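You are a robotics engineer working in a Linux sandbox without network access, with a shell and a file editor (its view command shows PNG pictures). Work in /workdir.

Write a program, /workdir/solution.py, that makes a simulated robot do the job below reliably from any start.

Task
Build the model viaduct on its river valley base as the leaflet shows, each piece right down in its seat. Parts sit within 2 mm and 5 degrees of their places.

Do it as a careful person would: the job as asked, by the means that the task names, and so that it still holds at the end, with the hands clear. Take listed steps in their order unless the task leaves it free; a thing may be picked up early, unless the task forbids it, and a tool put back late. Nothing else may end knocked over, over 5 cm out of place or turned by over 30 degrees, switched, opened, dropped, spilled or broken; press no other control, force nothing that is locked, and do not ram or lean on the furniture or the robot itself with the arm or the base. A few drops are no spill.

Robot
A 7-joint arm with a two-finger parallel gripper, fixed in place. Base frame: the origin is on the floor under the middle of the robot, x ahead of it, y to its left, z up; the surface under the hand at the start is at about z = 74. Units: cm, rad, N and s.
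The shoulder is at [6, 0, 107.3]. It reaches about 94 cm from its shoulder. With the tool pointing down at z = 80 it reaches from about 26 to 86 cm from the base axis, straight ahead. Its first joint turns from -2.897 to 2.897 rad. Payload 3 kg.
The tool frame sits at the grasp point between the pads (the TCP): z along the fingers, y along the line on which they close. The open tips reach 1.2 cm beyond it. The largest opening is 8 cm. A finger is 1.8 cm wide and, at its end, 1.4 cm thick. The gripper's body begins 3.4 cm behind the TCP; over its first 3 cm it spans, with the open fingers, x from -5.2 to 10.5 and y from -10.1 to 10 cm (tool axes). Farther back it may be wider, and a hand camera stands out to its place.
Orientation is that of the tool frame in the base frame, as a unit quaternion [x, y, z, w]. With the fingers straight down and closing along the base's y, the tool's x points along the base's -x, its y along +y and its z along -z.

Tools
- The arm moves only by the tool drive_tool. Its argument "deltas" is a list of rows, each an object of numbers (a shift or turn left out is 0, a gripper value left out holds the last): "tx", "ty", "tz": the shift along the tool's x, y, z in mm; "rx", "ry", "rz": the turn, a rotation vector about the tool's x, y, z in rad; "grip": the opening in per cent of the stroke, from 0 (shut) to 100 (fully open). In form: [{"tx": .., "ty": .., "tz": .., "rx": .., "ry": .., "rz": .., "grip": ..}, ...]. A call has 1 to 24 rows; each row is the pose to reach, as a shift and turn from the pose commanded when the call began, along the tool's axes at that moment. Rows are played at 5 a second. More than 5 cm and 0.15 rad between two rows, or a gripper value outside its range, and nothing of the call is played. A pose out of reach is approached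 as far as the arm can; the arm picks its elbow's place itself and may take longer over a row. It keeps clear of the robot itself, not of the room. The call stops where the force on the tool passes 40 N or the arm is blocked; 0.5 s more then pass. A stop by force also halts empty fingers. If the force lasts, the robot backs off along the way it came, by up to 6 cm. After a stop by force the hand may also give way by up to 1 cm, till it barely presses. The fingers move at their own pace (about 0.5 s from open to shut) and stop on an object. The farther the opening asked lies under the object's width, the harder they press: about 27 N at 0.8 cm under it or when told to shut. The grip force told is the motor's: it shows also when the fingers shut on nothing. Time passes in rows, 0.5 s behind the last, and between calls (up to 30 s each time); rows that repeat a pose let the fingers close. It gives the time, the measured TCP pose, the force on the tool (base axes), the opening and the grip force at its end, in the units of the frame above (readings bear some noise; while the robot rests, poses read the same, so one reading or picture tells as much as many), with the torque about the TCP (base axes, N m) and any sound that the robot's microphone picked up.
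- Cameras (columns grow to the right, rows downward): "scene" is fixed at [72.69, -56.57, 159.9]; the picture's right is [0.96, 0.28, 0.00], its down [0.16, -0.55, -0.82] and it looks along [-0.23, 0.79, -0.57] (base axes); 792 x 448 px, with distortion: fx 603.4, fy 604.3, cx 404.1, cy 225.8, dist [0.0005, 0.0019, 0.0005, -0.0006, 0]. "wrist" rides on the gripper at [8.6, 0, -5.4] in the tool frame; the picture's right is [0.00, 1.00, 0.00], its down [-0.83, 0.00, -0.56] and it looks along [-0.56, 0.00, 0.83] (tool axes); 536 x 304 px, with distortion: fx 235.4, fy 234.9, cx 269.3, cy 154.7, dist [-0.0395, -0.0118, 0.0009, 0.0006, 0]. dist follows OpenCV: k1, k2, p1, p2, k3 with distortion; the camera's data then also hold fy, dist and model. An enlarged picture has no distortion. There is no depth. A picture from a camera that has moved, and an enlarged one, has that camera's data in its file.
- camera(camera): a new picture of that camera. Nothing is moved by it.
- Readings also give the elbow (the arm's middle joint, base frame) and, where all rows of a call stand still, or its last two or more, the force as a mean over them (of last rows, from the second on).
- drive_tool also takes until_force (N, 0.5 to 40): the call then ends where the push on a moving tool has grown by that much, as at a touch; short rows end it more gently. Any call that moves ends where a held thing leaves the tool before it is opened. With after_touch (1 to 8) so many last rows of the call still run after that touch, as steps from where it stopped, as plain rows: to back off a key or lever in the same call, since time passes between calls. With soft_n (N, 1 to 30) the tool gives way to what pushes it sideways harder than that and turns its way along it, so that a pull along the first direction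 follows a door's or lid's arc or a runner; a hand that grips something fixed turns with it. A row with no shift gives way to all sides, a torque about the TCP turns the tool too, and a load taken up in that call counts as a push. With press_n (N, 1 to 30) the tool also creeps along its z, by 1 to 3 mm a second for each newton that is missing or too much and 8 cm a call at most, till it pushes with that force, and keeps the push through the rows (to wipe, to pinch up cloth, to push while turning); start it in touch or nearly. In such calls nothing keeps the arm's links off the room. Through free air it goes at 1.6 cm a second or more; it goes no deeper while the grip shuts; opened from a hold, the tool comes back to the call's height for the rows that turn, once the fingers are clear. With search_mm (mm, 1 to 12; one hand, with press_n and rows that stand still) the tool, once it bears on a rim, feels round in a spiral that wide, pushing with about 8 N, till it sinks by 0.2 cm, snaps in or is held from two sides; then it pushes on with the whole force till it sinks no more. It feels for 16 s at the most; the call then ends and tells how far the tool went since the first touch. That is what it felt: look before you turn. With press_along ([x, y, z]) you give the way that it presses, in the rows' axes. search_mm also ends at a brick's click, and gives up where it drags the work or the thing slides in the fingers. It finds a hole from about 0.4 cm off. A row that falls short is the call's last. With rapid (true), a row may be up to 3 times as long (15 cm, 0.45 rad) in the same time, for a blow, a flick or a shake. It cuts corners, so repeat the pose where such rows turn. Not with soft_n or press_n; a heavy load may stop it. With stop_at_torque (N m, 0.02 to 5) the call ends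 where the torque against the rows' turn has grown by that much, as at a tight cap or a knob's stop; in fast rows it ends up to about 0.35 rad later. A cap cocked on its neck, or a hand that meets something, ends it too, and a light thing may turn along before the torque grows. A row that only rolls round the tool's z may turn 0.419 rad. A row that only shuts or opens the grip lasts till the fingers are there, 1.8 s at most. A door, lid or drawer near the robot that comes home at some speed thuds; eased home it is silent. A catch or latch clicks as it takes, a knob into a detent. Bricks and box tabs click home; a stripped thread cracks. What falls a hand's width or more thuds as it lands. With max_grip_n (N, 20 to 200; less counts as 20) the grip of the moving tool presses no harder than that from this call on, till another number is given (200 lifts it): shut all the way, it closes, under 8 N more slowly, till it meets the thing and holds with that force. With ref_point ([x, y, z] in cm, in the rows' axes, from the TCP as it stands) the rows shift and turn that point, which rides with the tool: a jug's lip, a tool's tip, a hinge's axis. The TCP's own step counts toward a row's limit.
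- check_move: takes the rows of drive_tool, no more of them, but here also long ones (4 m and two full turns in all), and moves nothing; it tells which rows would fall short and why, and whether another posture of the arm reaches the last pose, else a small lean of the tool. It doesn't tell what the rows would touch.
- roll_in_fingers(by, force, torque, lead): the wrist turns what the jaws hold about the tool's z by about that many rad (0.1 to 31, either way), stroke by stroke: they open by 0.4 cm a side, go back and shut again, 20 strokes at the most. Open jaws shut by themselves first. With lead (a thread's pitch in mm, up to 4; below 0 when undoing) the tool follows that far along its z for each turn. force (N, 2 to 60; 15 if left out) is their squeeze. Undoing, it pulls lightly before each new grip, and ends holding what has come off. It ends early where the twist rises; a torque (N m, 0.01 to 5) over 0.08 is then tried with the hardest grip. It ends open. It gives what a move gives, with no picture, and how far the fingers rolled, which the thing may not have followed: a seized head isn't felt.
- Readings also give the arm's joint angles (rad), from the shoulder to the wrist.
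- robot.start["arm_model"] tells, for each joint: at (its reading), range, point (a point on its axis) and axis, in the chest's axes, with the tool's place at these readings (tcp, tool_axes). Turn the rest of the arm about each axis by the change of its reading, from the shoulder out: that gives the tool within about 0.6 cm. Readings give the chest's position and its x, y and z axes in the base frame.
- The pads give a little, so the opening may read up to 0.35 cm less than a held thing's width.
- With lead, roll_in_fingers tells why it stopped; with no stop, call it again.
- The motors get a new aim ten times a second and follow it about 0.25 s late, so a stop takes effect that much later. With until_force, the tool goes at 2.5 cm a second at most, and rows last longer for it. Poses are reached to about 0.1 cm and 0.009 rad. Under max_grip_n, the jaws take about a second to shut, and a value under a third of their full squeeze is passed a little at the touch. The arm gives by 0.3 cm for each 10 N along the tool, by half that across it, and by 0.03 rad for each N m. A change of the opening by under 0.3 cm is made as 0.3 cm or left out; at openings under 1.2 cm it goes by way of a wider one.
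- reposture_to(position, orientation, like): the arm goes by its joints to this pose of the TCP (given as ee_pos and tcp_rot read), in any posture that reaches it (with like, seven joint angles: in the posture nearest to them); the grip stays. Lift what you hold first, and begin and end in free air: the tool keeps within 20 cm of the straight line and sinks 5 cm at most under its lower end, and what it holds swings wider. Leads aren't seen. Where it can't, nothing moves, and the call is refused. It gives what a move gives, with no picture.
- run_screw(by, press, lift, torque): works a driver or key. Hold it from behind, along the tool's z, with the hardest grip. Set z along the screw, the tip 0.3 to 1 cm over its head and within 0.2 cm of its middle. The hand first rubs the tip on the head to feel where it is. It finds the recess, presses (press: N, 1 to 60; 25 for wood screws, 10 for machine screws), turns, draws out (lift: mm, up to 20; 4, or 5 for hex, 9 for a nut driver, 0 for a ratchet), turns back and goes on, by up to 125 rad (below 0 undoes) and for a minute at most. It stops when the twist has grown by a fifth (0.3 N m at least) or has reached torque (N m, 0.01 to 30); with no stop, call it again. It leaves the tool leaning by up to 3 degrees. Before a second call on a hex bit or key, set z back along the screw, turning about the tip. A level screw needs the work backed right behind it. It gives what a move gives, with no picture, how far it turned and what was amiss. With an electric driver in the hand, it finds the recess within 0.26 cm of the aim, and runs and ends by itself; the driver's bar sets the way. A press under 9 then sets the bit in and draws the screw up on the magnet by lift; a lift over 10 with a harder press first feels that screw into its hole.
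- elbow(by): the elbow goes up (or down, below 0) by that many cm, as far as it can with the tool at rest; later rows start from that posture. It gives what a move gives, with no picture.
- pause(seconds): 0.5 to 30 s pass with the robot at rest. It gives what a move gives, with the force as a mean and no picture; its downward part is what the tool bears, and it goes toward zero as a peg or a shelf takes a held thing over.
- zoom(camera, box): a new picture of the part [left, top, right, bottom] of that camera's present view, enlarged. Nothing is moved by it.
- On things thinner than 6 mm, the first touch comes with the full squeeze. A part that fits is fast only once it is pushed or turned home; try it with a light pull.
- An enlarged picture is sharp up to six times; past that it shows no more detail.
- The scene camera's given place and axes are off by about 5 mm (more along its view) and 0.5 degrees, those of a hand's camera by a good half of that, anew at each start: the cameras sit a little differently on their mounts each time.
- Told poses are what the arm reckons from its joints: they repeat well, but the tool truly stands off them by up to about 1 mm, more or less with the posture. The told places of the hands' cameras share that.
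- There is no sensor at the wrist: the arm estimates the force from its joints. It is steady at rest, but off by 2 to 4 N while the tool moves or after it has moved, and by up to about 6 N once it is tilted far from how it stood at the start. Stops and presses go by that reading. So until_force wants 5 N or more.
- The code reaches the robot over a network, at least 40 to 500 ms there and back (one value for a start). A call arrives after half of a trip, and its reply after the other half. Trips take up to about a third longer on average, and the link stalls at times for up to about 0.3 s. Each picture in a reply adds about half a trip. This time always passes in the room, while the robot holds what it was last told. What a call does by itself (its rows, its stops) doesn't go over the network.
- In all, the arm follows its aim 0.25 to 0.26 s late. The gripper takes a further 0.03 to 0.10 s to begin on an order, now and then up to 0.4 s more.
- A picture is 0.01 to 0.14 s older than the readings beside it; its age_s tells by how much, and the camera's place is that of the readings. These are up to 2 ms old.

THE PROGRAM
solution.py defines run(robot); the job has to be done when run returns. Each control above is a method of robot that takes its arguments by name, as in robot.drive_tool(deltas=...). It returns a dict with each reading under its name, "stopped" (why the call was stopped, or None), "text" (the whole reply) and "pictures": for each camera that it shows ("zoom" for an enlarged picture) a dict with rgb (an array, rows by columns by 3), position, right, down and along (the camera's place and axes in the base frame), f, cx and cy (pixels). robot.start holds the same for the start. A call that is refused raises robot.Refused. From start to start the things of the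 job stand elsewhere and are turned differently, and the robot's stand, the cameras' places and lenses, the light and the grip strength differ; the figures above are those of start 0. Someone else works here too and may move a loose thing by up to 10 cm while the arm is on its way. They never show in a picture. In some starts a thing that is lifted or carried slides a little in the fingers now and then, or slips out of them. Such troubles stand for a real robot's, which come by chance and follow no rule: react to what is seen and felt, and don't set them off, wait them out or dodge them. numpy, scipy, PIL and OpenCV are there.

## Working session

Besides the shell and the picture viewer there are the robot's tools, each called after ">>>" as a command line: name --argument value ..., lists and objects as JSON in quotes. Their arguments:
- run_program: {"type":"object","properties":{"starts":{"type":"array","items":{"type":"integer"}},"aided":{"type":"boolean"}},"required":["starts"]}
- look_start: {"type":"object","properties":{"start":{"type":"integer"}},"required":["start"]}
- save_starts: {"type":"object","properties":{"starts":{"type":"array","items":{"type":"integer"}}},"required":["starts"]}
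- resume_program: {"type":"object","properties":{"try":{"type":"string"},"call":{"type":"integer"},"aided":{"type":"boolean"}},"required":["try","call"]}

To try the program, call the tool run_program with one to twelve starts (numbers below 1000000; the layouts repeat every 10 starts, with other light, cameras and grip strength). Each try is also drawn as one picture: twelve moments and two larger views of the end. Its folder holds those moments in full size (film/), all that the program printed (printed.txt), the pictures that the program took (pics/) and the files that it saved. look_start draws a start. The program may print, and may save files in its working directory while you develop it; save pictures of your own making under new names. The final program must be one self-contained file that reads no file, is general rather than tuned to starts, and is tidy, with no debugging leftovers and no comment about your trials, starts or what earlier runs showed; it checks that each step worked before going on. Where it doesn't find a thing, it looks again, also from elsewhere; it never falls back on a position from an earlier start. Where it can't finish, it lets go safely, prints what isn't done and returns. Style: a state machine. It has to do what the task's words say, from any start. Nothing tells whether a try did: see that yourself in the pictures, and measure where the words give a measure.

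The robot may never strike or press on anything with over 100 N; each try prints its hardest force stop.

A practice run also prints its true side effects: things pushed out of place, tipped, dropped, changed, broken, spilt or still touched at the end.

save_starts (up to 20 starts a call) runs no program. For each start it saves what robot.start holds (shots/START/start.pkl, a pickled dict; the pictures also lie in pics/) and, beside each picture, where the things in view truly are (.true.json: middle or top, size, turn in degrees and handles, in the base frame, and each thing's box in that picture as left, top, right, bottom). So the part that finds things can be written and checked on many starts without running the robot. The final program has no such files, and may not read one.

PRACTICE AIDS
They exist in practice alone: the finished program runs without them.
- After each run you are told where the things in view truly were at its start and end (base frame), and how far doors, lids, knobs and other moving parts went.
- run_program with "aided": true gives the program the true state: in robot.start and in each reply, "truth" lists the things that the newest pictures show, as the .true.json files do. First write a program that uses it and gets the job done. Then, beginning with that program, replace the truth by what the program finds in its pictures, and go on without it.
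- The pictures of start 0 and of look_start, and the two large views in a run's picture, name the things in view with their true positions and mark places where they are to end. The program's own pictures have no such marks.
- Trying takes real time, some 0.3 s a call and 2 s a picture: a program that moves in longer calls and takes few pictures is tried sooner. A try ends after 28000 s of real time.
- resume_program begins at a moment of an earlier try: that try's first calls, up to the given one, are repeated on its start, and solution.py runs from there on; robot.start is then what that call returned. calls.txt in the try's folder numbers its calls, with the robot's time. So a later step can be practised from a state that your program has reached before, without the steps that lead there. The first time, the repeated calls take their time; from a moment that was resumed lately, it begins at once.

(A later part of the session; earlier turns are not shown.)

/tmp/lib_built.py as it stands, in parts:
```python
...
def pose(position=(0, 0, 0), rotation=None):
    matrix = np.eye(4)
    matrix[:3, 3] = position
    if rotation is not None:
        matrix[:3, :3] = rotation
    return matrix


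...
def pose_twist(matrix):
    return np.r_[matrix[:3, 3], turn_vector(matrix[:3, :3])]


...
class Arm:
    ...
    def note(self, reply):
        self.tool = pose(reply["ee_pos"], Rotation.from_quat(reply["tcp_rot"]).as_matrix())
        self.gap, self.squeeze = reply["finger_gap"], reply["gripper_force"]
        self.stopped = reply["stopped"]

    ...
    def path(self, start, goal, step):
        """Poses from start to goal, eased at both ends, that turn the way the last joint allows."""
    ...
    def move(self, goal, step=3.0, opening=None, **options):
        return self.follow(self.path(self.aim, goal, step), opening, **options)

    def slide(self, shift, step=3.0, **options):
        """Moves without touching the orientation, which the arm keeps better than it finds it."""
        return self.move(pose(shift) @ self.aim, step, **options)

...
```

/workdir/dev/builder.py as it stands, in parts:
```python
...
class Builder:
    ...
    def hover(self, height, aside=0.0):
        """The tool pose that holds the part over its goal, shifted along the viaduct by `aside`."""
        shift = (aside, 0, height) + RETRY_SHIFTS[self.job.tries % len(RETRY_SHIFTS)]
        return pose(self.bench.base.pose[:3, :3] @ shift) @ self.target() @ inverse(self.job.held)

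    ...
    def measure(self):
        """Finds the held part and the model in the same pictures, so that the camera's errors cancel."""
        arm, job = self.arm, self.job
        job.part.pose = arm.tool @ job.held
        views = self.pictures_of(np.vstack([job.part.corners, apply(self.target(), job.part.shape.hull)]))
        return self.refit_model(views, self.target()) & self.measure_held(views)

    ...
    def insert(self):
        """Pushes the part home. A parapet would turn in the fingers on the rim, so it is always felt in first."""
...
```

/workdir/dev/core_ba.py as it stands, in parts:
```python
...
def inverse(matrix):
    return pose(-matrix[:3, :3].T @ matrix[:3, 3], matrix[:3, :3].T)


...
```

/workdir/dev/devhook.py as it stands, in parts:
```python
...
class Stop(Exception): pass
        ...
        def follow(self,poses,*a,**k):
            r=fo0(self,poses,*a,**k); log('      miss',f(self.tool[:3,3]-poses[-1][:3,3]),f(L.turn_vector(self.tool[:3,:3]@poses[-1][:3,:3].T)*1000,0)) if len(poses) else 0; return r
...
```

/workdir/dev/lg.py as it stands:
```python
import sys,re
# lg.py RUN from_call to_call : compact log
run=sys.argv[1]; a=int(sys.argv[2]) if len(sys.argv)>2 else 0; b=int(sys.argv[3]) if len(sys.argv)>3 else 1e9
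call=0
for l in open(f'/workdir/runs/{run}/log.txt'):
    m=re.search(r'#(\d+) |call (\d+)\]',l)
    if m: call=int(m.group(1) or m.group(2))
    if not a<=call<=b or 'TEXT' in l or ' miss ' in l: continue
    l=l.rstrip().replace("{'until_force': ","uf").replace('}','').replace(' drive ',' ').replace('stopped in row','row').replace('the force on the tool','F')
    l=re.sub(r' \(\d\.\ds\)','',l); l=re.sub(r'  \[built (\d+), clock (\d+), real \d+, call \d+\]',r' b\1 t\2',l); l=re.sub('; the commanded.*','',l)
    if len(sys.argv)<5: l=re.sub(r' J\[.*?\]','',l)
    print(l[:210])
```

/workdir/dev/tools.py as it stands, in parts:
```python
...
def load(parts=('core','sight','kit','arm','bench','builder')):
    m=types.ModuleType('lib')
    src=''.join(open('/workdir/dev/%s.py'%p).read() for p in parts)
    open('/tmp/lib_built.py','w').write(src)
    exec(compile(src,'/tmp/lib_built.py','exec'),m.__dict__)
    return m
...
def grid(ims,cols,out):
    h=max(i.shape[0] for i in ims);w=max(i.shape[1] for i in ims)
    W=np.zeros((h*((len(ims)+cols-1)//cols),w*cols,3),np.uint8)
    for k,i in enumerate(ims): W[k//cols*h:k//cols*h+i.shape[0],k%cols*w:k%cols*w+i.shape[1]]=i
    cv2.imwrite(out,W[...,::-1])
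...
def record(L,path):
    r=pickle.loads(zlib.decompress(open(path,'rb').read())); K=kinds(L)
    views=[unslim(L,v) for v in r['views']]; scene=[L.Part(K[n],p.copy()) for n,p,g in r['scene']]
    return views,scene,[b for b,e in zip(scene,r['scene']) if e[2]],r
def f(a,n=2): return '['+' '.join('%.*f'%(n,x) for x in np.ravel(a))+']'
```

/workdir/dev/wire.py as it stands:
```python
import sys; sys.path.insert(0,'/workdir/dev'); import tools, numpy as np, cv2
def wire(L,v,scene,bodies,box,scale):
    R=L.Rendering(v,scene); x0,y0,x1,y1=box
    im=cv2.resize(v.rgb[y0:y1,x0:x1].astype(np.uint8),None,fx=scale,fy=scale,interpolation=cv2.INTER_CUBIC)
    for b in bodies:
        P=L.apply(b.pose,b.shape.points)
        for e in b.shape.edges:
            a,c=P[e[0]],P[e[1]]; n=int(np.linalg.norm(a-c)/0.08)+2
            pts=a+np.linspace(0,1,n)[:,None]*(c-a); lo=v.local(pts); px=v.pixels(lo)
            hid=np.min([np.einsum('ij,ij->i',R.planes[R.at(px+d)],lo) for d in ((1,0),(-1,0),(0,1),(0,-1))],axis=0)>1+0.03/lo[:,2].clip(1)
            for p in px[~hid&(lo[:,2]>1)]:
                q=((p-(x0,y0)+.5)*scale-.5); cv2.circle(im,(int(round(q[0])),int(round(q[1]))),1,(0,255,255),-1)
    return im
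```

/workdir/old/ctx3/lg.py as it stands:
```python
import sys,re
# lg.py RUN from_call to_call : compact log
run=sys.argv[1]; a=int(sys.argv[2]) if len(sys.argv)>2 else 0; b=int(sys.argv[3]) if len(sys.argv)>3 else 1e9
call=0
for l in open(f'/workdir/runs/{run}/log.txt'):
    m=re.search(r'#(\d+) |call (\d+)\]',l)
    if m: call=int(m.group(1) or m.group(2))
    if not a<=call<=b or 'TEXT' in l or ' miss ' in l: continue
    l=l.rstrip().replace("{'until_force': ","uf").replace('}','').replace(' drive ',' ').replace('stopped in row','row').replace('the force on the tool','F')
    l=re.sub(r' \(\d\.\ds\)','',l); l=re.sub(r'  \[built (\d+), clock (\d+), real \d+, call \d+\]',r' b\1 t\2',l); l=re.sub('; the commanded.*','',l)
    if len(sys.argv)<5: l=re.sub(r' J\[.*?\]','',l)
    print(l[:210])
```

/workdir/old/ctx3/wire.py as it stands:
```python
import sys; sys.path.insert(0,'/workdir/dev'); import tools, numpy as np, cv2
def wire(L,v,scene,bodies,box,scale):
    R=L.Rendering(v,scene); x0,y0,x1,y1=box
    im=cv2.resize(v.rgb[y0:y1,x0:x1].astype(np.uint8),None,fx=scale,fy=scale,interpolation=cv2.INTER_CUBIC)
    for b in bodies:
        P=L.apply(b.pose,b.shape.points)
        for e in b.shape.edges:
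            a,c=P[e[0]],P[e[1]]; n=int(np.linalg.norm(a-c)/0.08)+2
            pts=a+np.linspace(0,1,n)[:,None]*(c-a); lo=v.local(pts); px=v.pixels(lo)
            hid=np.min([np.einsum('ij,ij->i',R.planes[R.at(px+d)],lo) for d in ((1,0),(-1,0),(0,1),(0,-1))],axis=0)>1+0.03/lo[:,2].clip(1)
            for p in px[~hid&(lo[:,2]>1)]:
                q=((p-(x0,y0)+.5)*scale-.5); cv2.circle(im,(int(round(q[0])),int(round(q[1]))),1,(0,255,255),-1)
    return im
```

View /workdir/runs/022_start46/film.png

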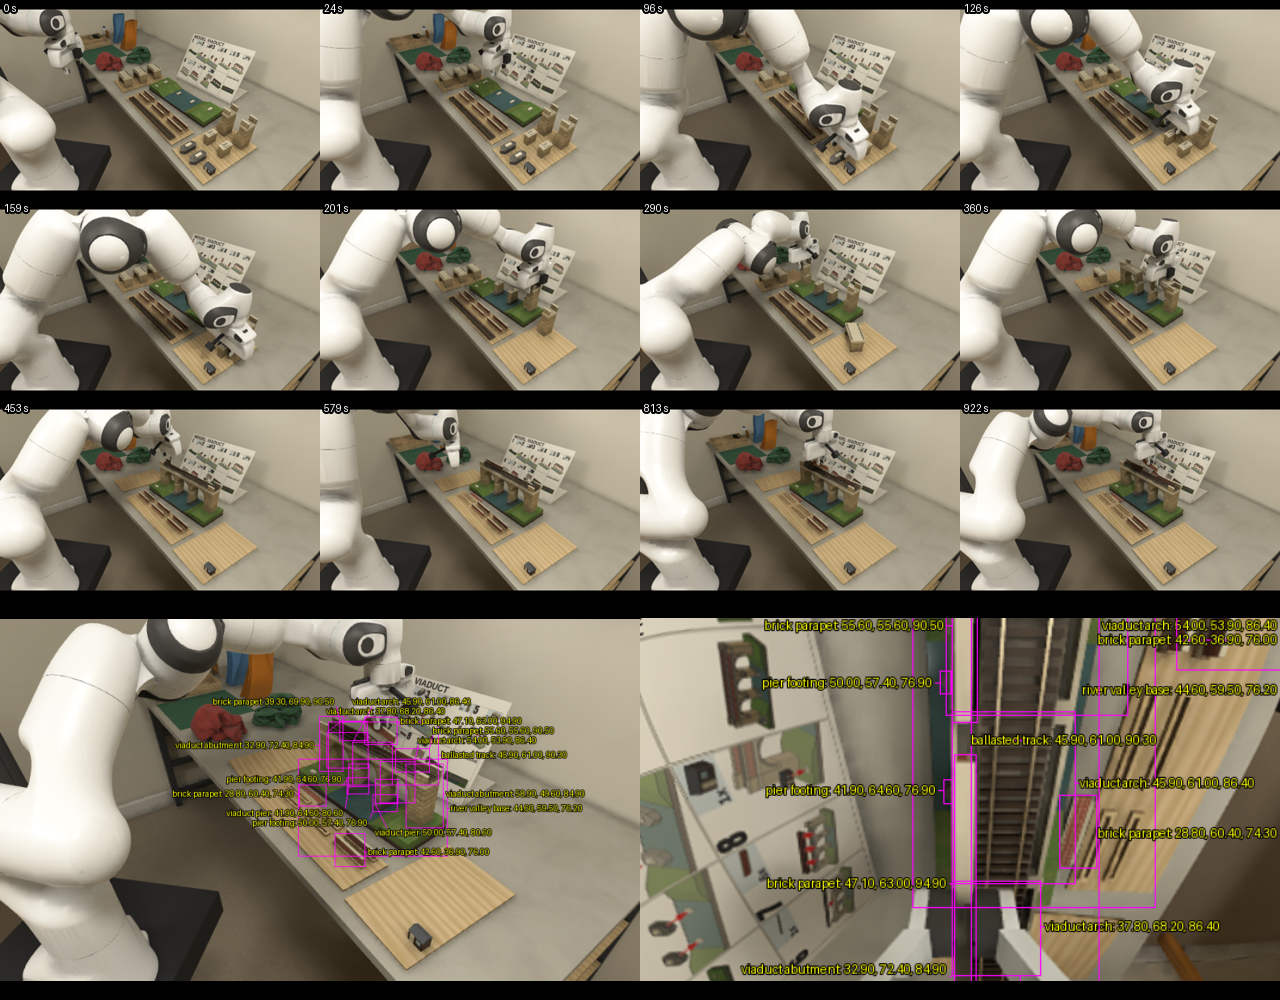

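```bash
cd /workdir; python3 dev/lg.py 022_start46 325 400 | grep -v "   L[0-9]* \(base\)" | sed 's/-0\.0\([] ]\)/0\1/g; s/ F\[[^]]*\]//' | cut -c1-150 | awk '/   L/{k=substr($0,9,40); if(n++>3) next} !/   L/{n=0} {print}' | head -90; ls runs/022_start46/dbg/*search.jpg
```

```text
SELECT b12 t703
   LOOSE parap[28.8 60.4 74.3] lie2 up0
APPROACH b12 t703 parapet step 12 at [41.12 38.22 75.81] lean 0 open [2.4 2.4]
   #326 n=24  -> [40.16 40.45 96.06] yaw-28.5 lean0.0 gap2.34/0
   #327 n=11  -> [41.14 38.28 80.38] yaw-44.7 lean0.2 gap2.34/0
   L085 parapet q=0.25 d=[0.00 -0.10 -0.02] r=[0.0 0 -0.2]
   L086 parapet q=0.27 d=[0.00 -0.00 -0.00] r=[0 0 0]
   L087 parapet q=0.25 d=[0.00 -0.10 -0.02] r=[0 0 -0.3]
   L088 parapet q=0.27 d=[0.00 0.00 -0.00] r=[0 0 0]
!! SETBACK the parapet is not where it was
SEEK b12 t728
   #329 n=7  -> [41.19 38.21 95.06] yaw-44.7 lean0.3 gap2.34/0
   #330 n=2  -> [41.16 38.24 95.04] yaw-44.7 lean0.2 gap7.99/0
   #331 n=8  -> [43.16 29.23 96.03] yaw-77.4 lean0.3 gap7.99/0
   #333 n=20  -> [31.81 37.80 96.04] yaw-177.3 lean0.1 gap7.99/0
   #335 n=24  -> [36.04 42.35 95.96] yaw-49.8 lean0.3 gap7.99/0
   #336 n=24  -> [40.21 47.07 96.10] yaw80.0 lean0.6 gap7.99/0
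   L089 parapet q=0.92 d=[-0.00 -0.00 0.02] r=[0.0 0 0.0]
   L090 parapet q=0.80 d=[-0.05 -0.00 0.02] r=[0.0 0.0 0.1]
   L091 parapet q=0.00 d=[-0.00 -0.00 -0.00] r=[0.0 0.0 0]
   L092 parapet q=0.00 d=[-0.00 -0.15 -0.87] r=[0.2 -1.6 0.5]
   S093
   search parapet spots=6917 views=3 (11.1s): [35.26 49.30 75.28]135.0
SELECT b12 t752
   LOOSE parap[28.8 60.4 74.3] lie2 up0
APPROACH b12 t752 parapet step 12 at [35.26 49.30 75.28] lean 0 open [2.4 2.4]
   #338 n=24  -> [35.25 49.31 94.55] yaw-45.0 lean0.2 gap2.38/0
   #339 n=6  -> [35.25 49.36 81.42] yaw-44.9 lean0.2 gap2.38/0
   L094 parapet q=0.71 d=[0.08 -0.00 -0.00] r=[0.0 0.0 -0.1]
GRASP b12 t772
   #341 n=8 uf8 -> [35.23 49.31 78.02] yaw-45.4 lean0.4 gap2.38/0
   #342 n=2  -> [35.18 49.35 78.02] yaw-45.2 lean0.4 gap0.54/29
   L095 parapet q=0.63 d=[0.13 0.01 0.05] r=[0.0 -0.1 -0.1]
   L096 parapet q=0.61 d=[0.00 0.00 0.01] r=[0.0 0.0 0]
CARRY b12 t777
   #344 n=3  -> [35.20 49.37 79.49] yaw-45.2 lean0.3 gap0.54/29
   #345 n=15  -> [47.38 62.93 96.28] yaw-41.7 lean0.3 gap0.54/29
ALIGN b12 t783
   L099 parapet q=0.60 d=[0.00 0.00 0.00] r=[0.0 0 0.1]
   L100 parapet q=0.57 d=[-0.00 -0.00 -0.01] r=[0.0 0.0 0.0]
   L101 parapet q=0.59 d=[0.00 0.00 0.00] r=[0.0 0.0 0.1]
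   L102 parapet q=0.56 d=[-0.00 -0.00 -0.01] r=[0.0 0.0 0.0]
   #348 n=5 uf7 -> [47.33 62.87 95.06] yaw-41.7 lean0.4 gap0.54/29
   L108 parapet q=0.56 d=[0.00 0.01 -0.01] r=[0.1 0.0 0.0]
   L109 parapet q=0.55 d=[0.00 -0.00 -0.00] r=[0.0 0.0 0.0]
   L110 parapet q=0.57 d=[0.00 0.01 -0.02] r=[0.1 0 0.0]
   L111 parapet q=0.57 d=[0.00 0.00 -0.00] r=[0.0 0.0 0.0]
PASS_BETWEEN b12 t787
   #351 n=4 uf10 -> [47.37 62.85 94.34] yaw-41.7 lean0.4 gap0.54/29
   #352 n=3 uf7 -> [47.38 62.89 93.61] yaw-41.7 lean0.3 gap0.54/29
   L118 parapet q=0.43 d=[0.00 0.00 0.02] r=[0.1 0 -0.2]
   L119 parapet q=0.45 d=[0.00 0.00 -0.00] r=[0.0 0.0 -0.1]
   L120 parapet q=0.47 d=[0.00 0.00 0.02] r=[0.1 0.0 -0.4]
   L121 parapet q=0.45 d=[-0.00 0.00 -0.00] r=[0.0 0.0 -0.1]
INSERT b12 t792
   #355 n=5 uf10 -> [47.37 62.88 93.08] yaw-41.7 lean0.3 gap0.54/29
   #356 n=2 uf10 -> [47.36 62.85 93.07] yaw-41.7 lean0.2 gap0.54/29
   #357 n=2 uf10 -> [47.43 62.78 93.08] yaw-41.7 lean0.3 gap0.54/29
   #358 n=2 uf10 -> [47.46 62.74 93.07] yaw-41.6 lean0.2 gap0.54/29
   #359 n=6 uf10 -> [47.36 62.81 93.06] yaw-41.8 lean0.3 gap0.54/29
   #360 n=2 uf10 -> [47.28 62.97 93.06] yaw-41.7 lean0.3 gap0.54/29
   #361 n=2 uf10 -> [47.23 62.96 93.07] yaw-41.7 lean0.3 gap0.54/29
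BACK_OFF b12 t805
   #362 n=5  -> [47.07 63.03 96.30] yaw-41.7 lean0.5 gap0.54/30
!! SETBACK the parapet does not go down into its seat
LOOK_ASIDE b12 t807
   #363 n=5  -> [42.44 57.81 97.25] yaw-41.7 lean0.4 gap0.54/29
   L132 parapet q=0.51 d=[-0.01 0.01 0.05] r=[0 0.1 0.1]
   L133 parapet q=0.49 d=[-0.00 -0.00 0.01] r=[0.0 0 0.0]
   L134 parapet q=0.50 d=[-0.00 0.01 0.03] r=[0 0.1 0.1]
   L135 parapet q=0.49 d=[-0.00 -0.00 0.00] r=[0.0 0.0 0.0]
CARRY b12 t808
   #366 n=3  -> [42.46 57.82 98.75] yaw-41.7 lean0.4 gap0.54/29
   #367 n=6  -> [47.39 62.79 96.45] yaw-41.2 lean0.3 gap0.54/29
ALIGN b12 t815
   L140 parapet q=0.61 d=[0.00 0.00 -0.00] r=[0 0 0]
   L141 parapet q=0.61 d=[0.00 0.00 0.00] r=[0 0 0]
   #370 n=5 uf7 -> [47.42 62.85 95.32] yaw-41.2 lean0.4 gap0.54/30
   L144 parapet q=0.47 d=[0.00 0.00 -0.02] r=[0.0 0.0 -0.1]
   L145 parapet q=0.48 d=[0.00 0.00 0.00] r=[0.0 0 0]
   L146 parapet q=0.47 d=[0.00 0.00 -0.02] r=[0.0 0 -0.1]
   L147 parapet q=0.47 d=[0.00 0.00 -0.00] r=[0.0 0 0]
PASS_BETWEEN b12 t819
   #373 n=5 uf10 -> [47.38 62.79 94.51] yaw-41.3 lean0.5 gap0.54/29
   #374 n=3 uf7 -> [47.43 62.74 93.90] yaw-41.4 lean0.5 gap0.58/29
   L154 parapet q=0.16 d=[-0.00 -0.02 0.05] r=[0.0 0 -0.2]
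   L155 parapet q=0.22 d=[0.00 -0.00 0.78] r=[0.0 0 0]
   L156 parapet q=0.13 d=[-0.00 -0.02 0.01] r=[0.0 -0.5 -0.2]
   L157 parapet q=0.33 d=[0.15 -0.01 0.45] r=[0.0 -1.2 -0.1]
INSERT b12 t824
runs/022_start46/dbg/009_search.jpg
runs/022_start46/dbg/039_search.jpg
runs/022_start46/dbg/084_search.jpg
runs/022_start46/dbg/093_search.jpg
```

```bash
cd /workdir; python3 dev/lg.py 022_start46 375 450 | grep -v "   L[0-9]* \(base\)" | sed 's/-0\.0\([] ]\)/0\1/g; s/ F\[[^]]*\]//' | cut -c1-150 | awk '/   L/{k=substr($0,9,40); if(n++>1) next} !/   L/{n=0} {print}' | head -60; ls runs/022_start46/pics | grep png | sed -n '/^3[5-9]/p' | tr '\n' ' '
```

```text
INSERT b12 t824
   #377 n=6 uf10 -> [47.31 62.95 93.48] yaw-41.3 lean0.1 gap0.58/29 STOP row 6: F changed by as much as was asked
BACK_OFF b12 t829
   #378 n=4  -> [47.33 62.82 96.28] yaw-41.2 lean0.3 gap0.58/29
!! SETBACK the parapet does not go down into its seat
LOOK_ASIDE b12 t830
   #379 n=5  -> [42.73 57.57 97.27] yaw-41.2 lean0.1 gap0.58/29
   L165 parapet q=0.27 d=[0.09 -0.01 0.45] r=[0 -3.3 -0.1]
   L166 parapet q=0.58 d=[0.00 0.00 0.01] r=[0 0 0]
CARRY b12 t832
   #382 n=3  -> [42.73 57.59 98.80] yaw-41.2 lean0.3 gap0.58/28
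   #383 n=5  -> [47.32 62.93 96.80] yaw-41.4 lean3.1 gap0.58/29
ALIGN b12 t839
   L173 parapet q=0.61 d=[-0.00 0.01 0.01] r=[-0.1 0 -0.2]
   L174 parapet q=0.60 d=[-0.00 0.00 0.00] r=[0 0 0]
   #386 n=5 uf7 -> [47.31 63.01 95.56] yaw-41.2 lean3.1 gap0.58/29
   L177 parapet q=0.37 d=[0.00 -0.03 -0.01] r=[0.1 0 -0.2]
   L178 parapet q=0.38 d=[0.00 -0.00 -0.00] r=[0.0 0 0.0]
PASS_BETWEEN b12 t843
   #389 n=4 uf10 -> [47.37 62.97 94.81] yaw-41.2 lean3.1 gap0.58/29
   #390 n=3 uf7 -> [47.35 62.96 94.13] yaw-41.2 lean3.1 gap0.58/29
   L187 parapet q=0.34 d=[-0.00 -0.00 -0.01] r=[0 0 0.1]
   L188 parapet q=0.34 d=[-0.00 -0.00 -0.00] r=[0 0 0.0]
INSERT b12 t848
   #393 n=6 uf10 -> [47.39 62.92 93.45] yaw-41.5 lean3.0 gap0.58/29
   #394 n=2 uf10 -> [47.40 62.94 93.45] yaw-41.3 lean3.1 gap0.58/29
   #395 n=2 uf10 -> [47.48 62.91 93.44] yaw-41.4 lean3.0 gap0.58/29
   #396 n=2 uf10 -> [47.51 62.90 93.44] yaw-41.4 lean3.1 gap0.58/29
   #397 n=6 uf10 -> [47.43 62.95 93.44] yaw-41.4 lean3.1 gap0.58/30
BACK_OFF b12 t859
   #398 n=5  -> [47.21 63.05 96.77] yaw-41.4 lean3.4 gap0.58/29
!! SETBACK the parapet does not go down into its seat
LOOK_ASIDE b12 t860
   #399 n=5  -> [42.63 57.79 97.77] yaw-41.3 lean3.5 gap0.58/29
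   L201 parapet q=0.28 d=[0.00 -0.00 0.06] r=[0.0 -0.9 0.0]
   L202 parapet q=0.61 d=[-0.00 -0.00 0.00] r=[0.0 0 0.0]
CARRY b12 t862
   #402 n=3  -> [42.62 57.85 99.20] yaw-41.3 lean3.5 gap0.58/29
   #403 n=5  -> [47.22 62.79 96.90] yaw-41.7 lean4.3 gap0.58/29
ALIGN b12 t868
   L205 parapet q=0.51 d=[0.00 0.01 -0.01] r=[0 0 -0.2]
   L206 parapet q=0.52 d=[0.00 0.00 -0.00] r=[0 0 0]
   #406 n=5 uf7 -> [47.19 62.84 95.63] yaw-41.7 lean4.3 gap0.58/29
   L215 parapet q=0.57 d=[0.00 0.01 -0.01] r=[0 0 -0.2]
   L216 parapet q=0.57 d=[0.00 0.00 -0.00] r=[0 0 0]
PASS_BETWEEN b12 t872
   #409 n=4 uf10 -> [47.26 62.86 94.90] yaw-41.7 lean4.3 gap0.58/29
   #410 n=3 uf7 -> [47.23 62.87 94.27] yaw-41.7 lean4.3 gap0.58/29
   L225 parapet q=0.45 d=[-0.00 0.00 -0.01] r=[0 0 -0.1]
   L226 parapet q=0.44 d=[-0.00 0.00 -0.00] r=[0 0 0]
INSERT b12 t878
   #413 n=6 uf10 -> [47.20 62.94 93.78] yaw-41.7 lean4.5 gap0.58/28
   #414 n=2 uf10 -> [47.39 62.79 93.53] yaw-41.7 lean4.0 gap0.58/29
   #415 n=2 uf10 -> [47.39 62.77 93.52] yaw-41.7 lean3.9 gap0.58/29
   #416 n=2 uf10 -> [47.42 62.75 93.51] yaw-41.7 lean3.9 gap0.58/29
   #417 n=6 uf10 -> [47.28 62.88 93.51] yaw-41.7 lean4.0 gap0.58/29
   #418 n=2 uf10 -> [47.24 62.89 93.52] yaw-41.7 lean4.1 gap0.58/29
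   #419 n=2 uf10 -> [47.15 62.99 93.57] yaw-41.8 lean4.1 gap0.58/29
BACK_OFF b12 t890
   #420 n=5  -> [47.08 63.05 96.87] yaw-41.7 lean4.3 gap0.58/29
352_zoom.png 355_zoom.png 363_zoom.png 365_zoom.png 369_zoom.png 373_zoom.png 377_zoom.png 379_zoom.png 382_zoom.png 386_zoom.png 389_zoom.png 392_zoom.png 393_zoom.png 395_zoom.png 396_zoom.png 399_zoom.png 
```

View /workdir/runs/022_start46/dbg/084_search.jpg

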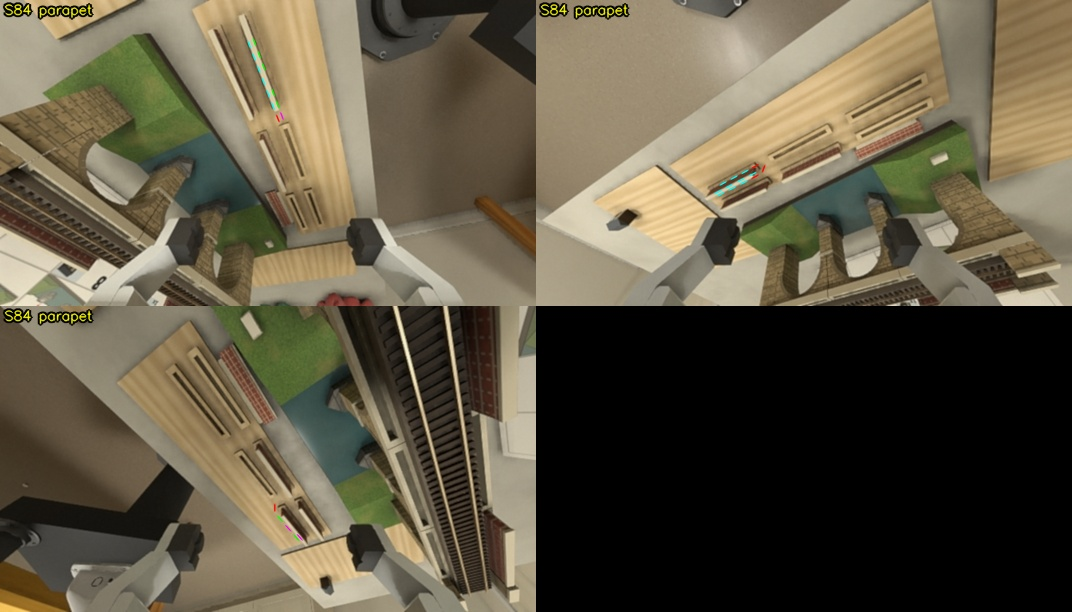

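```bash
cd /workdir; python3 dev/lg.py 022_start46 346 362 | cut -c1-140 | grep -v "parapet q"; cat > /tmp/a.py <<'E'
import sys; sys.path.insert(0,'/workdir/dev')
import tools, numpy as np, cv2
from wire import wire
from tools import f
L=tools.load()
ims=[]
for n in sys.argv[2:]:
    views,scene,group,r=tools.record(L,'runs/%s/dbg/%03d.pkl'%(sys.argv[1],int(n)))
    v=views[-1]
    ims.append(cv2.resize(v.rgb.astype(np.uint8),None,fx=1.2,fy=1.2,interpolation=cv2.INTER_CUBIC))
    ims.append(cv2.resize(wire(L,v,scene,[b for b in scene if b.kind in (L.PARAPET,L.ARCH)],(0,0,v.width,v.height),2),None,fx=.6,fy=.6,interpolation=cv2.INTER_AREA))
tools.grid(ims,2,'/tmp/w.png')
E
python3 /tmp/a.py 022_start46 109 119
```

```text
   #348 n=5 uf7 -> [47.33 62.87 95.06] yaw-41.7 lean0.4 F[0.3 1.0 0.0] gap0.54/29
   L107 base q=0.70 d=[0.01 0.02 0.01] r=[-0.1 0.0 -0.0]
PASS_BETWEEN b12 t787
   #351 n=4 uf10 -> [47.37 62.85 94.34] yaw-41.7 lean0.4 F[0.5 0.6 1.2] gap0.54/29
   #352 n=3 uf7 -> [47.38 62.89 93.61] yaw-41.7 lean0.3 F[-0.2 0.6 0.6] gap0.54/29
   L116 base q=0.65 d=[0.02 0.03 -0.01] r=[-0.1 0.1 0.1]
   L117 base q=0.69 d=[0.00 0.00 -0.00] r=[-0.0 0.0 0.0]
INSERT b12 t792
   #355 n=5 uf10 -> [47.37 62.88 93.08] yaw-41.7 lean0.3 F[0.5 -0.6 4.1] gap0.54/29
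   #356 n=2 uf10 -> [47.36 62.85 93.07] yaw-41.7 lean0.2 F[0.4 0.6 4.9] gap0.54/29
   #357 n=2 uf10 -> [47.43 62.78 93.08] yaw-41.7 lean0.3 F[-1.3 1.3 4.2] gap0.54/29
   #358 n=2 uf10 -> [47.46 62.74 93.07] yaw-41.6 lean0.2 F[-2.0 1.9 5.2] gap0.54/29
   #359 n=6 uf10 -> [47.36 62.81 93.06] yaw-41.8 lean0.3 F[1.7 -1.2 5.4] gap0.54/29
   #360 n=2 uf10 -> [47.28 62.97 93.06] yaw-41.7 lean0.3 F[0.3 -1.7 5.3] gap0.54/29
   #361 n=2 uf10 -> [47.23 62.96 93.07] yaw-41.7 lean0.3 F[2.0 -2.4 4.3] gap0.54/29
BACK_OFF b12 t805
   #362 n=5  -> [47.07 63.03 96.30] yaw-41.7 lean0.5 F[1.1 -1.7 0.7] gap0.54/30
!! SETBACK the parapet does not go down into its seat
LOOK_ASIDE b12 t807
```

View /tmp/w.png

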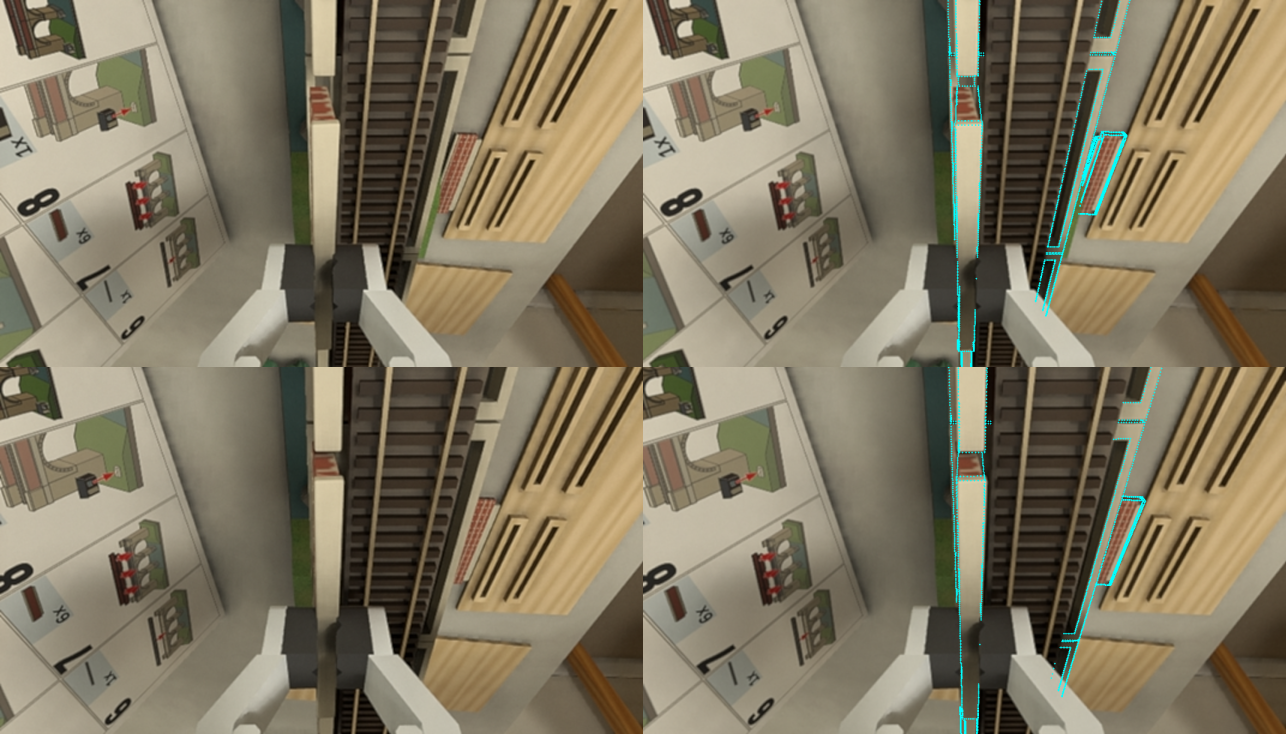

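```bash
cd /workdir; python3 dev/lg.py 021_start46 266 288 | cut -c1-140 | awk '/   L/{if(n++>2) next} !/   L/{n=0} {print}'; python3 dev/lg.py 022_start46 344 356 | cut -c1-140 | awk '/   L/{if(n++>2) next} !/   L/{n=0} {print}'
```

```text
SELECT b12 t535
APPROACH b12 t535 parapet step 12 at [32.65 46.82 75.19] lean 0 open [2.4 2.4]
   #267 n=24  -> [36.90 48.07 95.40] yaw-82.1 lean0.2 F[0.5 1.0 0.6] gap2.45/0
   #268 n=15  -> [32.65 46.85 80.23] yaw-45.2 lean0.2 F[0.3 1.1 -0.1] gap2.45/0
   L173 parapet q=0.55 d=[-0.03 -0.01 -0.00] r=[-0.0 -0.0 0.0]
   L174 parapet q=0.60 d=[-0.00 0.00 0.00] r=[-0.0 -0.0 0.0]
   L175 parapet q=0.56 d=[-0.03 -0.01 -0.00] r=[-0.0 -0.0 0.0]
GRASP b12 t547
   #270 n=6 uf8 -> [32.65 46.85 77.80] yaw-45.2 lean0.2 F[-0.8 1.2 1.3] gap2.45/0
   #271 n=2  -> [32.65 46.83 77.77] yaw-45.2 lean0.2 F[-0.8 1.2 1.1] gap0.54/29
   L177 parapet q=0.62 d=[0.06 0.00 0.01] r=[0.0 -0.1 -0.1]
   L178 parapet q=0.62 d=[0.00 0.00 -0.00] r=[0.0 -0.0 -0.0]
CARRY b12 t551
   #273 n=3  -> [32.69 46.86 79.25] yaw-45.2 lean0.2 F[0.3 0.7 -0.5] gap0.54/29
   #274 n=16  -> [47.30 62.85 96.02] yaw-41.5 lean0.1 F[0.6 0.5 0.4] gap0.54/29
ALIGN b12 t557
   L179 base q=0.62 d=[0.05 0.00 0.01] r=[0.1 0.0 0.0]
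   L180 base q=0.62 d=[0.00 0.00 0.00] r=[0.0 0.0 -0.0]
   L181 parapet q=0.61 d=[-0.00 0.00 -0.02] r=[-0.2 0.0 0.2]
   #277 n=4 uf7 -> [47.40 62.83 94.94] yaw-41.5 lean0.1 F[-0.5 0.3 1.6] gap0.54/28
   L183 base q=0.67 d=[-0.00 -0.02 0.00] r=[0.1 -0.0 0.0]
   L184 base q=0.67 d=[-0.00 -0.00 0.00] r=[0.0 -0.0 0.0]
   L185 parapet q=0.72 d=[-0.00 -0.01 -0.02] r=[-0.3 0.0 0.4]
PASS_BETWEEN b12 t560
   #280 n=5 uf10 -> [47.40 62.70 94.15] yaw-41.5 lean0.1 F[0.3 0.1 1.1] gap0.54/30
   #281 n=3 uf7 -> [47.41 62.72 93.50] yaw-41.5 lean0.1 F[-0.4 0.8 0.6] gap0.54/29
   L186 base q=0.66 d=[-0.04 -0.01 0.01] r=[0.1 -0.0 0.0]
   L187 base q=0.65 d=[-0.00 -0.00 0.00] r=[0.0 -0.0 0.0]
   L188 parapet q=0.60 d=[0.00 0.01 0.00] r=[-0.1 -0.0 0.1]
INSERT b12 t565
   #284 n=5 uf10 -> [47.41 62.73 92.60] yaw-41.5 lean0.1 F[-0.4 1.4 0.3] gap0.54/29
   #285 n=7 uf14.0 -> [47.43 62.75 92.21] yaw-41.5 lean0.3 F[-1.0 -2.0 11.8] gap0.54/29
RELEASE b12 t571
   #286 n=2  -> [47.41 62.74 92.23] yaw-41.5 lean0.1 F[0.9 -0.9 -0.2] gap2.45/0
   #287 n=6  -> [44.71 59.74 94.49] yaw-41.5 lean0.2 F[0.8 0.8 -0.2] gap2.45/0
VERIFY b12 t575
   L190 base q=0.69 d=[-0.03 -0.10 -0.05] r=[-0.2 -0.0 -0.0]
   L191 base q=0.70 d=[-0.00 0.00 -0.01] r=[-0.0 -0.0 -0.0]
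   L192 parapet q=0.67 d=[-0.03 0.01 0.06] r=[0.0 -0.1 -0.2]
   #344 n=3  -> [35.20 49.37 79.49] yaw-45.2 lean0.3 F[0.9 0.9 -0.9] gap0.54/29
   #345 n=15  -> [47.38 62.93 96.28] yaw-41.7 lean0.3 F[-0.3 2.3 0.1] gap0.54/29
ALIGN b12 t783
   L097 base q=0.70 d=[-0.01 -0.03 -0.02] r=[-0.1 -0.0 0.1]
   L098 base q=0.70 d=[0.00 0.00 -0.00] r=[-0.0 -0.0 0.0]
   L099 parapet q=0.60 d=[0.00 0.00 0.00] r=[0.0 -0.0 0.1]
   #348 n=5 uf7 -> [47.33 62.87 95.06] yaw-41.7 lean0.4 F[0.3 1.0 0.0] gap0.54/29
   L107 base q=0.70 d=[0.01 0.02 0.01] r=[-0.1 0.0 -0.0]
   L108 parapet q=0.56 d=[0.00 0.01 -0.01] r=[0.1 0.0 0.0]
   L109 parapet q=0.55 d=[0.00 -0.00 -0.00] r=[0.0 0.0 0.0]
PASS_BETWEEN b12 t787
   #351 n=4 uf10 -> [47.37 62.85 94.34] yaw-41.7 lean0.4 F[0.5 0.6 1.2] gap0.54/29
   #352 n=3 uf7 -> [47.38 62.89 93.61] yaw-41.7 lean0.3 F[-0.2 0.6 0.6] gap0.54/29
   L116 base q=0.65 d=[0.02 0.03 -0.01] r=[-0.1 0.1 0.1]
   L117 base q=0.69 d=[0.00 0.00 -0.00] r=[-0.0 0.0 0.0]
   L118 parapet q=0.43 d=[0.00 0.00 0.02] r=[0.1 -0.0 -0.2]
INSERT b12 t792
   #355 n=5 uf10 -> [47.37 62.88 93.08] yaw-41.7 lean0.3 F[0.5 -0.6 4.1] gap0.54/29
   #356 n=2 uf10 -> [47.36 62.85 93.07] yaw-41.7 lean0.2 F[0.4 0.6 4.9] gap0.54/29
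```

```bash
cd /workdir; cat > dev/hk_rub.py <<'E'
import numpy as np
from tools import f
def rows(L,arm,path): return [dict(zip(("tx","ty","tz","rx","ry","rz"),(L.pose_twist(L.inverse(arm.aim)@p)*(10,10,10,1,1,1)).tolist())) for p in path]
def before(L,b,state,S,log,cfg):
    if state.__name__!='insert' or b.job.step not in cfg['steps']: return
    arm,job=b.arm,b.job; R=b.bench.base.pose[:3,:3]; rot=arm.aim[:3,:3]
    for method,dx,dy in cfg['grid'][str(job.step)]:
        home=b.hover(0)
        at=lambda x,y,h:L.pose(home[:3,3]+R@(x,y,0)+L.UP*h,rot)
        arm.move(at(dx,dy,1.3),0.4); arm.move(at(dx,dy,0.85),0.2)
        p0=(arm.tool[:3,3]-home[:3,3])@R; t0=S.clock
        if method=='search':
            r=arm.robot.drive_tool(deltas=rows(L,arm,[arm.aim]*2),press_n=cfg.get('press',10),search_mm=cfg.get('mm',3)); arm.note(r); arm.aim=arm.tool
            log('      ',r['text'][:330].replace('\n',' | '))
        else:
            keep=at(dx,dy,0.25); arm.follow(arm.path(arm.aim,keep,0.25),touching=True,until_force=10)
            log('   first',f((arm.tool[:3,3]-home[:3,3])@R))
            for rad in (0.13,0.24):
                if arm.tool[2,3]-keep[2,3]<0.15: break
                ring=[at(dx+rad*np.cos(a),dy+rad*np.sin(a),0.25) for a in np.linspace(0,2*np.pi,7 if rad<.2 else 13)]+[keep]
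                arm.follow(ring,touching=True,until_force=10)
                log('   ring',rad,f((arm.tool[:3,3]-home[:3,3])@R))
        p1=(arm.tool[:3,3]-home[:3,3])@R; t1=S.clock
        arm.slide(L.UP*(1.2-p1[2]),0.3)
        h0=job.held; b.measure()
        log('TRY',method,f([dx,dy]),'over',f(p0),'end',f(p1),'%.0fs'%(t1-t0),'inhand',f(L.pose_twist(job.held@L.inverse(h0))*(1,1,1,57,57,57)))
    arm.move(L.pose(b.hover(1.2)[:3,3],rot),0.4); b.measure()
E
echo '{"overlay":0,"record":1,"joints":0,"max_setbacks":3,"stop_built":13,"resume":"/workdir/runs/021_start46/snap/0225_select.pkl","hook":"hk_rub","steps":[10,12],"grid":{"10":[["search",0,0.15],["ring",0,0.15],["search",0.18,-0.12],["ring",0.18,-0.12],["search",-0.2,0],["ring",-0.2,0],["search",0,-0.22],["ring",0,-0.22]],"12":[["search",0,0.15],["ring",0,0.15],["search",0,-0.15],["ring",0,-0.15],["search",0,0.22],["ring",0,0.22]]}}' > dev/cfg.json
```

```text
(no output)
```

>>> resume_program --try "021_start46" --call 225

```text
start 46: the program ran to its end; ended at 766 s after 166 calls; force stops 0; side effects: none; picture: runs/023_start46/film.png
truly, at the start (base frame, cm): river valley base middle [44.6, 59.4, 76.2], turned -41.0 degrees; pier footing middle [49.9, 24.9, 76.1], turned -47.0 degrees; viaduct pier middle [58.8, 30.4, 77.6], turned -47.0 degrees; viaduct abutment middle [65.6, 37.8, 81.9], turned -47.0 degrees; pier footing middle [54.1, 20.3, 76.1], turned -47.0 degrees; viaduct pier middle [64.3, 24.5, 77.6], turned -47.0 degrees; viaduct abutment middle [71.9, 31.1, 81.9], turned -47.0 degrees; viaduct arch middle [6.7, 72.3, 77.9], turned -50.0 degrees; viaduct arch middle [14.6, 79.0, 77.9], turned -50.0 degrees; viaduct arch middle [22.6, 85.8, 77.9], turned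 -50.0 degrees; ballasted track middle [29.0, 43.1, 75.2], turned -45.0 degrees; brick parapet middle [22.8, 56.7, 76.0], turned -45.0 degrees; brick parapet middle [32.7, 46.8, 76.0], turned -45.0 degrees; brick parapet middle [42.6, 36.9, 76.0], turned -45.0 degrees; brick parapet middle [25.3, 59.3, 76.0], turned -45.0 degrees; brick parapet middle [35.2, 49.4, 76.0], turned -45.0 degrees
truly, at the end (base frame, cm): river valley base middle [44.6, 59.5, 76.2], turned -41.0 degrees; pier footing middle [41.9, 64.5, 76.9], turned -41.0 degrees; viaduct pier middle [41.9, 64.6, 80.6], turned -41.0 degrees; viaduct abutment middle [32.9, 72.4, 84.9], turned 139.0 degrees; pier footing middle [50.0, 57.4, 76.9], turned -41.0 degrees; viaduct pier middle [50.0, 57.4, 80.6], turned -41.0 degrees; viaduct abutment middle [58.9, 49.5, 84.9], turned -42.0 degrees; viaduct arch middle [37.9, 68.1, 86.4], turned -41.0 degrees; viaduct arch middle [46.0, 61.0, 86.4], turned -41.0 degrees; viaduct arch middle [54.1, 53.8, 86.4], turned 138.0 degrees; ballasted track middle [45.9, 60.9, 90.3], turned -41.0 degrees; brick parapet middle [39.4, 69.9, 90.5], turned -41.0 degrees; brick parapet middle [47.5, 62.7, 90.5], turned -41.0 degrees; brick parapet middle [42.6, 36.9, 76.0], turned -45.0 degrees; brick parapet middle [55.6, 55.5, 90.5], turned 138.0 degrees; brick parapet middle [35.2, 49.4, 76.0], turned -45.0 degrees
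built 13 calls 391 clock 764 real 909
```

```bash
cd /workdir; grep -E "TRY|first|ring|^       " runs/023_start46/log.txt | grep -v miss | cut -c1-330
```

```text
       clock: 495.9 | ee_pos: [39.36, 69.83, 92.25] | tcp_rot: [0.936, -0.352, -0.004, -0.001] | contact_force: [-0.2, -0.5, 0.2] | mean force: [-0.39, 0.2, 6.84] | wrist_torque: [0.06, -0.19, 0.08] | finger_gap: 0.54 | gripper_force: 29.1 | joint angles: [0.73, 1.033, 0.714, 1.042, -0.623, 1.26, -1.059] | elbow: [25.0, 24.3, 11
TRY search [0.00 0.15] over [0.01 0.21 0.89] end [0.13 -0.04 -0.13] 7s inhand [-0.00 -0.00 -0.06 -0.03 0.06 -0.04]
   first [0.03 0.22 0.60]
   ring 0.13 [0.01 0.15 0.21]
TRY ring [0.00 0.15] over [0.05 0.17 0.90] end [0.01 0.15 0.21] 4s inhand [0.00 -0.00 0.02 0.02 -0.07 -0.13]
       clock: 520.8 | ee_pos: [39.46, 69.92, 92.21] | tcp_rot: [0.937, -0.349, -0.01, 0.003] | contact_force: [-0.7, 0.4, 2.2] | mean force: [-0.48, 0.25, 7.45] | wrist_torque: [0.05, -0.17, -0.17] | finger_gap: 0.54 | gripper_force: 29.2 | joint angles: [0.744, 1.045, 0.703, 1.009, -0.604, 1.278, -1.08] | elbow: [24.81, 24.59, 
TRY search [0.18 -0.12] over [0.21 -0.09 0.80] end [0.10 0.14 -0.14] 7s inhand [-0.01 -0.00 -0.15 -0.08 0.11 0.28]
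   first [0.16 -0.02 0.63]
   ring 0.13 [0.14 -0.07 0.62]
   ring 0.24 [0.13 -0.15 0.28]
TRY ring [0.18 -0.12] over [0.19 -0.09 0.82] end [0.13 -0.15 0.28] 8s inhand [0.00 -0.00 0.07 -0.25 -0.10 -0.13]
       clock: 556.8 | ee_pos: [39.21, 69.88, 92.24] | tcp_rot: [0.934, -0.356, 0.008, 0.004] | contact_force: [1.2, 0.3, 1.0] | mean force: [-0.41, 1.22, 7.73] | wrist_torque: [-0.09, -0.28, 0.05] | finger_gap: 0.54 | gripper_force: 28.8 | joint angles: [0.77, 1.025, 0.663, 1.021, -0.6, 1.274, -1.056] | elbow: [24.3, 24.8, 118.0
TRY search [-0.20 0.00] over [-0.19 -0.01 0.90] end [-0.11 -0.03 -0.03] 15s inhand [0.01 0.00 0.07 0.19 -0.00 -0.09]
   first [-0.18 -0.01 0.28]
TRY ring [-0.20 0.00] over [-0.20 0.01 0.82] end [-0.18 -0.01 0.28] 2s inhand [-0.00 0.00 -0.01 0.07 -0.04 0.13]
       clock: 577.9 | ee_pos: [39.39, 69.85, 92.21] | tcp_rot: [0.936, -0.353, -0.003, 0.005] | contact_force: [-0.7, 0.3, 2.4] | mean force: [-0.05, -0.33, 6.88] | wrist_torque: [0.06, -0.01, 0.0] | finger_gap: 0.54 | gripper_force: 29.3 | joint angles: [0.766, 1.028, 0.66, 1.014, -0.578, 1.272, -1.079] | elbow: [24.39, 24.7, 1
TRY search [0.00 -0.22] over [0.01 -0.21 0.88] end [0.12 0.04 -0.16] 7s inhand [-0.01 -0.00 -0.18 -0.14 0.11 0.05]
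   first [-0.06 -0.21 0.52]
   ring 0.13 [-0.06 -0.20 0.52]
   ring 0.24 [0.01 -0.15 0.20]
TRY ring [0.00 -0.22] over [0.03 -0.24 0.90] end [0.01 -0.15 0.20] 8s inhand [0.00 0.00 -0.03 -0.05 0.02 -0.09]
       clock: 685.9 | ee_pos: [47.44, 62.62, 92.28] | tcp_rot: [0.936, -0.353, -0.001, -0.002] | contact_force: [0.8, 1.9, 1.1] | mean force: [-0.44, 1.48, 6.66] | wrist_torque: [-0.25, 0.02, 0.0] | finger_gap: 0.54 | gripper_force: 29.2 | joint angles: [0.613, 0.881, 0.564, 1.241, -0.466, 1.141, -1.222] | elbow: [27.0, 20.19, 1
TRY search [0.00 0.15] over [0.01 0.20 0.91] end [0.08 -0.05 -0.11] 5s inhand [-0.00 -0.00 -0.03 -0.00 0.01 -0.00]
   first [-0.02 0.22 0.55]
   ring 0.13 [0.01 0.21 0.56]
   ring 0.24 [0.07 0.16 0.24]
TRY ring [0.00 0.15] over [-0.01 0.13 0.88] end [0.07 0.16 0.24] 8s inhand [0.00 -0.00 -0.01 0.12 0.00 -0.23]
       clock: 713.2 | ee_pos: [47.49, 62.62, 92.23] | tcp_rot: [0.935, -0.356, 0.0, 0.002] | contact_force: [-0.3, 1.2, 1.1] | mean force: [-0.4, 0.92, 7.13] | wrist_torque: [-0.1, -0.08, 0.04] | finger_gap: 0.54 | gripper_force: 28.9 | joint angles: [0.625, 0.885, 0.553, 1.227, -0.461, 1.154, -1.216] | elbow: [26.9, 20.41, 121.
TRY search [0.00 -0.15] over [0.03 -0.12 0.85] end [0.12 0.02 -0.11] 6s inhand [-0.00 0.00 -0.02 -0.02 0.01 0.21]
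   first [-0.02 -0.12 0.21]
TRY ring [0.00 -0.15] over [0.02 -0.19 0.87] end [-0.02 -0.12 0.21] 2s inhand [0.00 0.01 -0.02 0.01 0.00 -0.19]
       clock: 734.0 | ee_pos: [47.5, 62.65, 92.22] | tcp_rot: [0.936, -0.352, -0.008, 0.002] | contact_force: [-0.8, 2.6, 2.2] | mean force: [-0.56, 0.81, 7.48] | wrist_torque: [-0.24, -0.16, 0.06] | finger_gap: 0.54 | gripper_force: 29.0 | joint angles: [0.621, 0.89, 0.555, 1.22, -0.447, 1.159, -1.236] | elbow: [26.99, 20.4, 12
TRY search [0.00 0.22] over [-0.03 0.25 0.86] end [0.08 -0.02 -0.09] 7s inhand [-0.01 -0.01 -0.08 -0.04 0.04 0.10]
   first [0.04 0.29 0.59]
   ring 0.13 [-0.02 0.28 0.59]
   ring 0.24 [0.07 0.18 0.24]
TRY ring [0.00 0.22] over [0.02 0.25 0.86] end [0.07 0.18 0.24] 8s inhand [0.00 -0.01 0.05 0.07 -0.02 -0.12]
```

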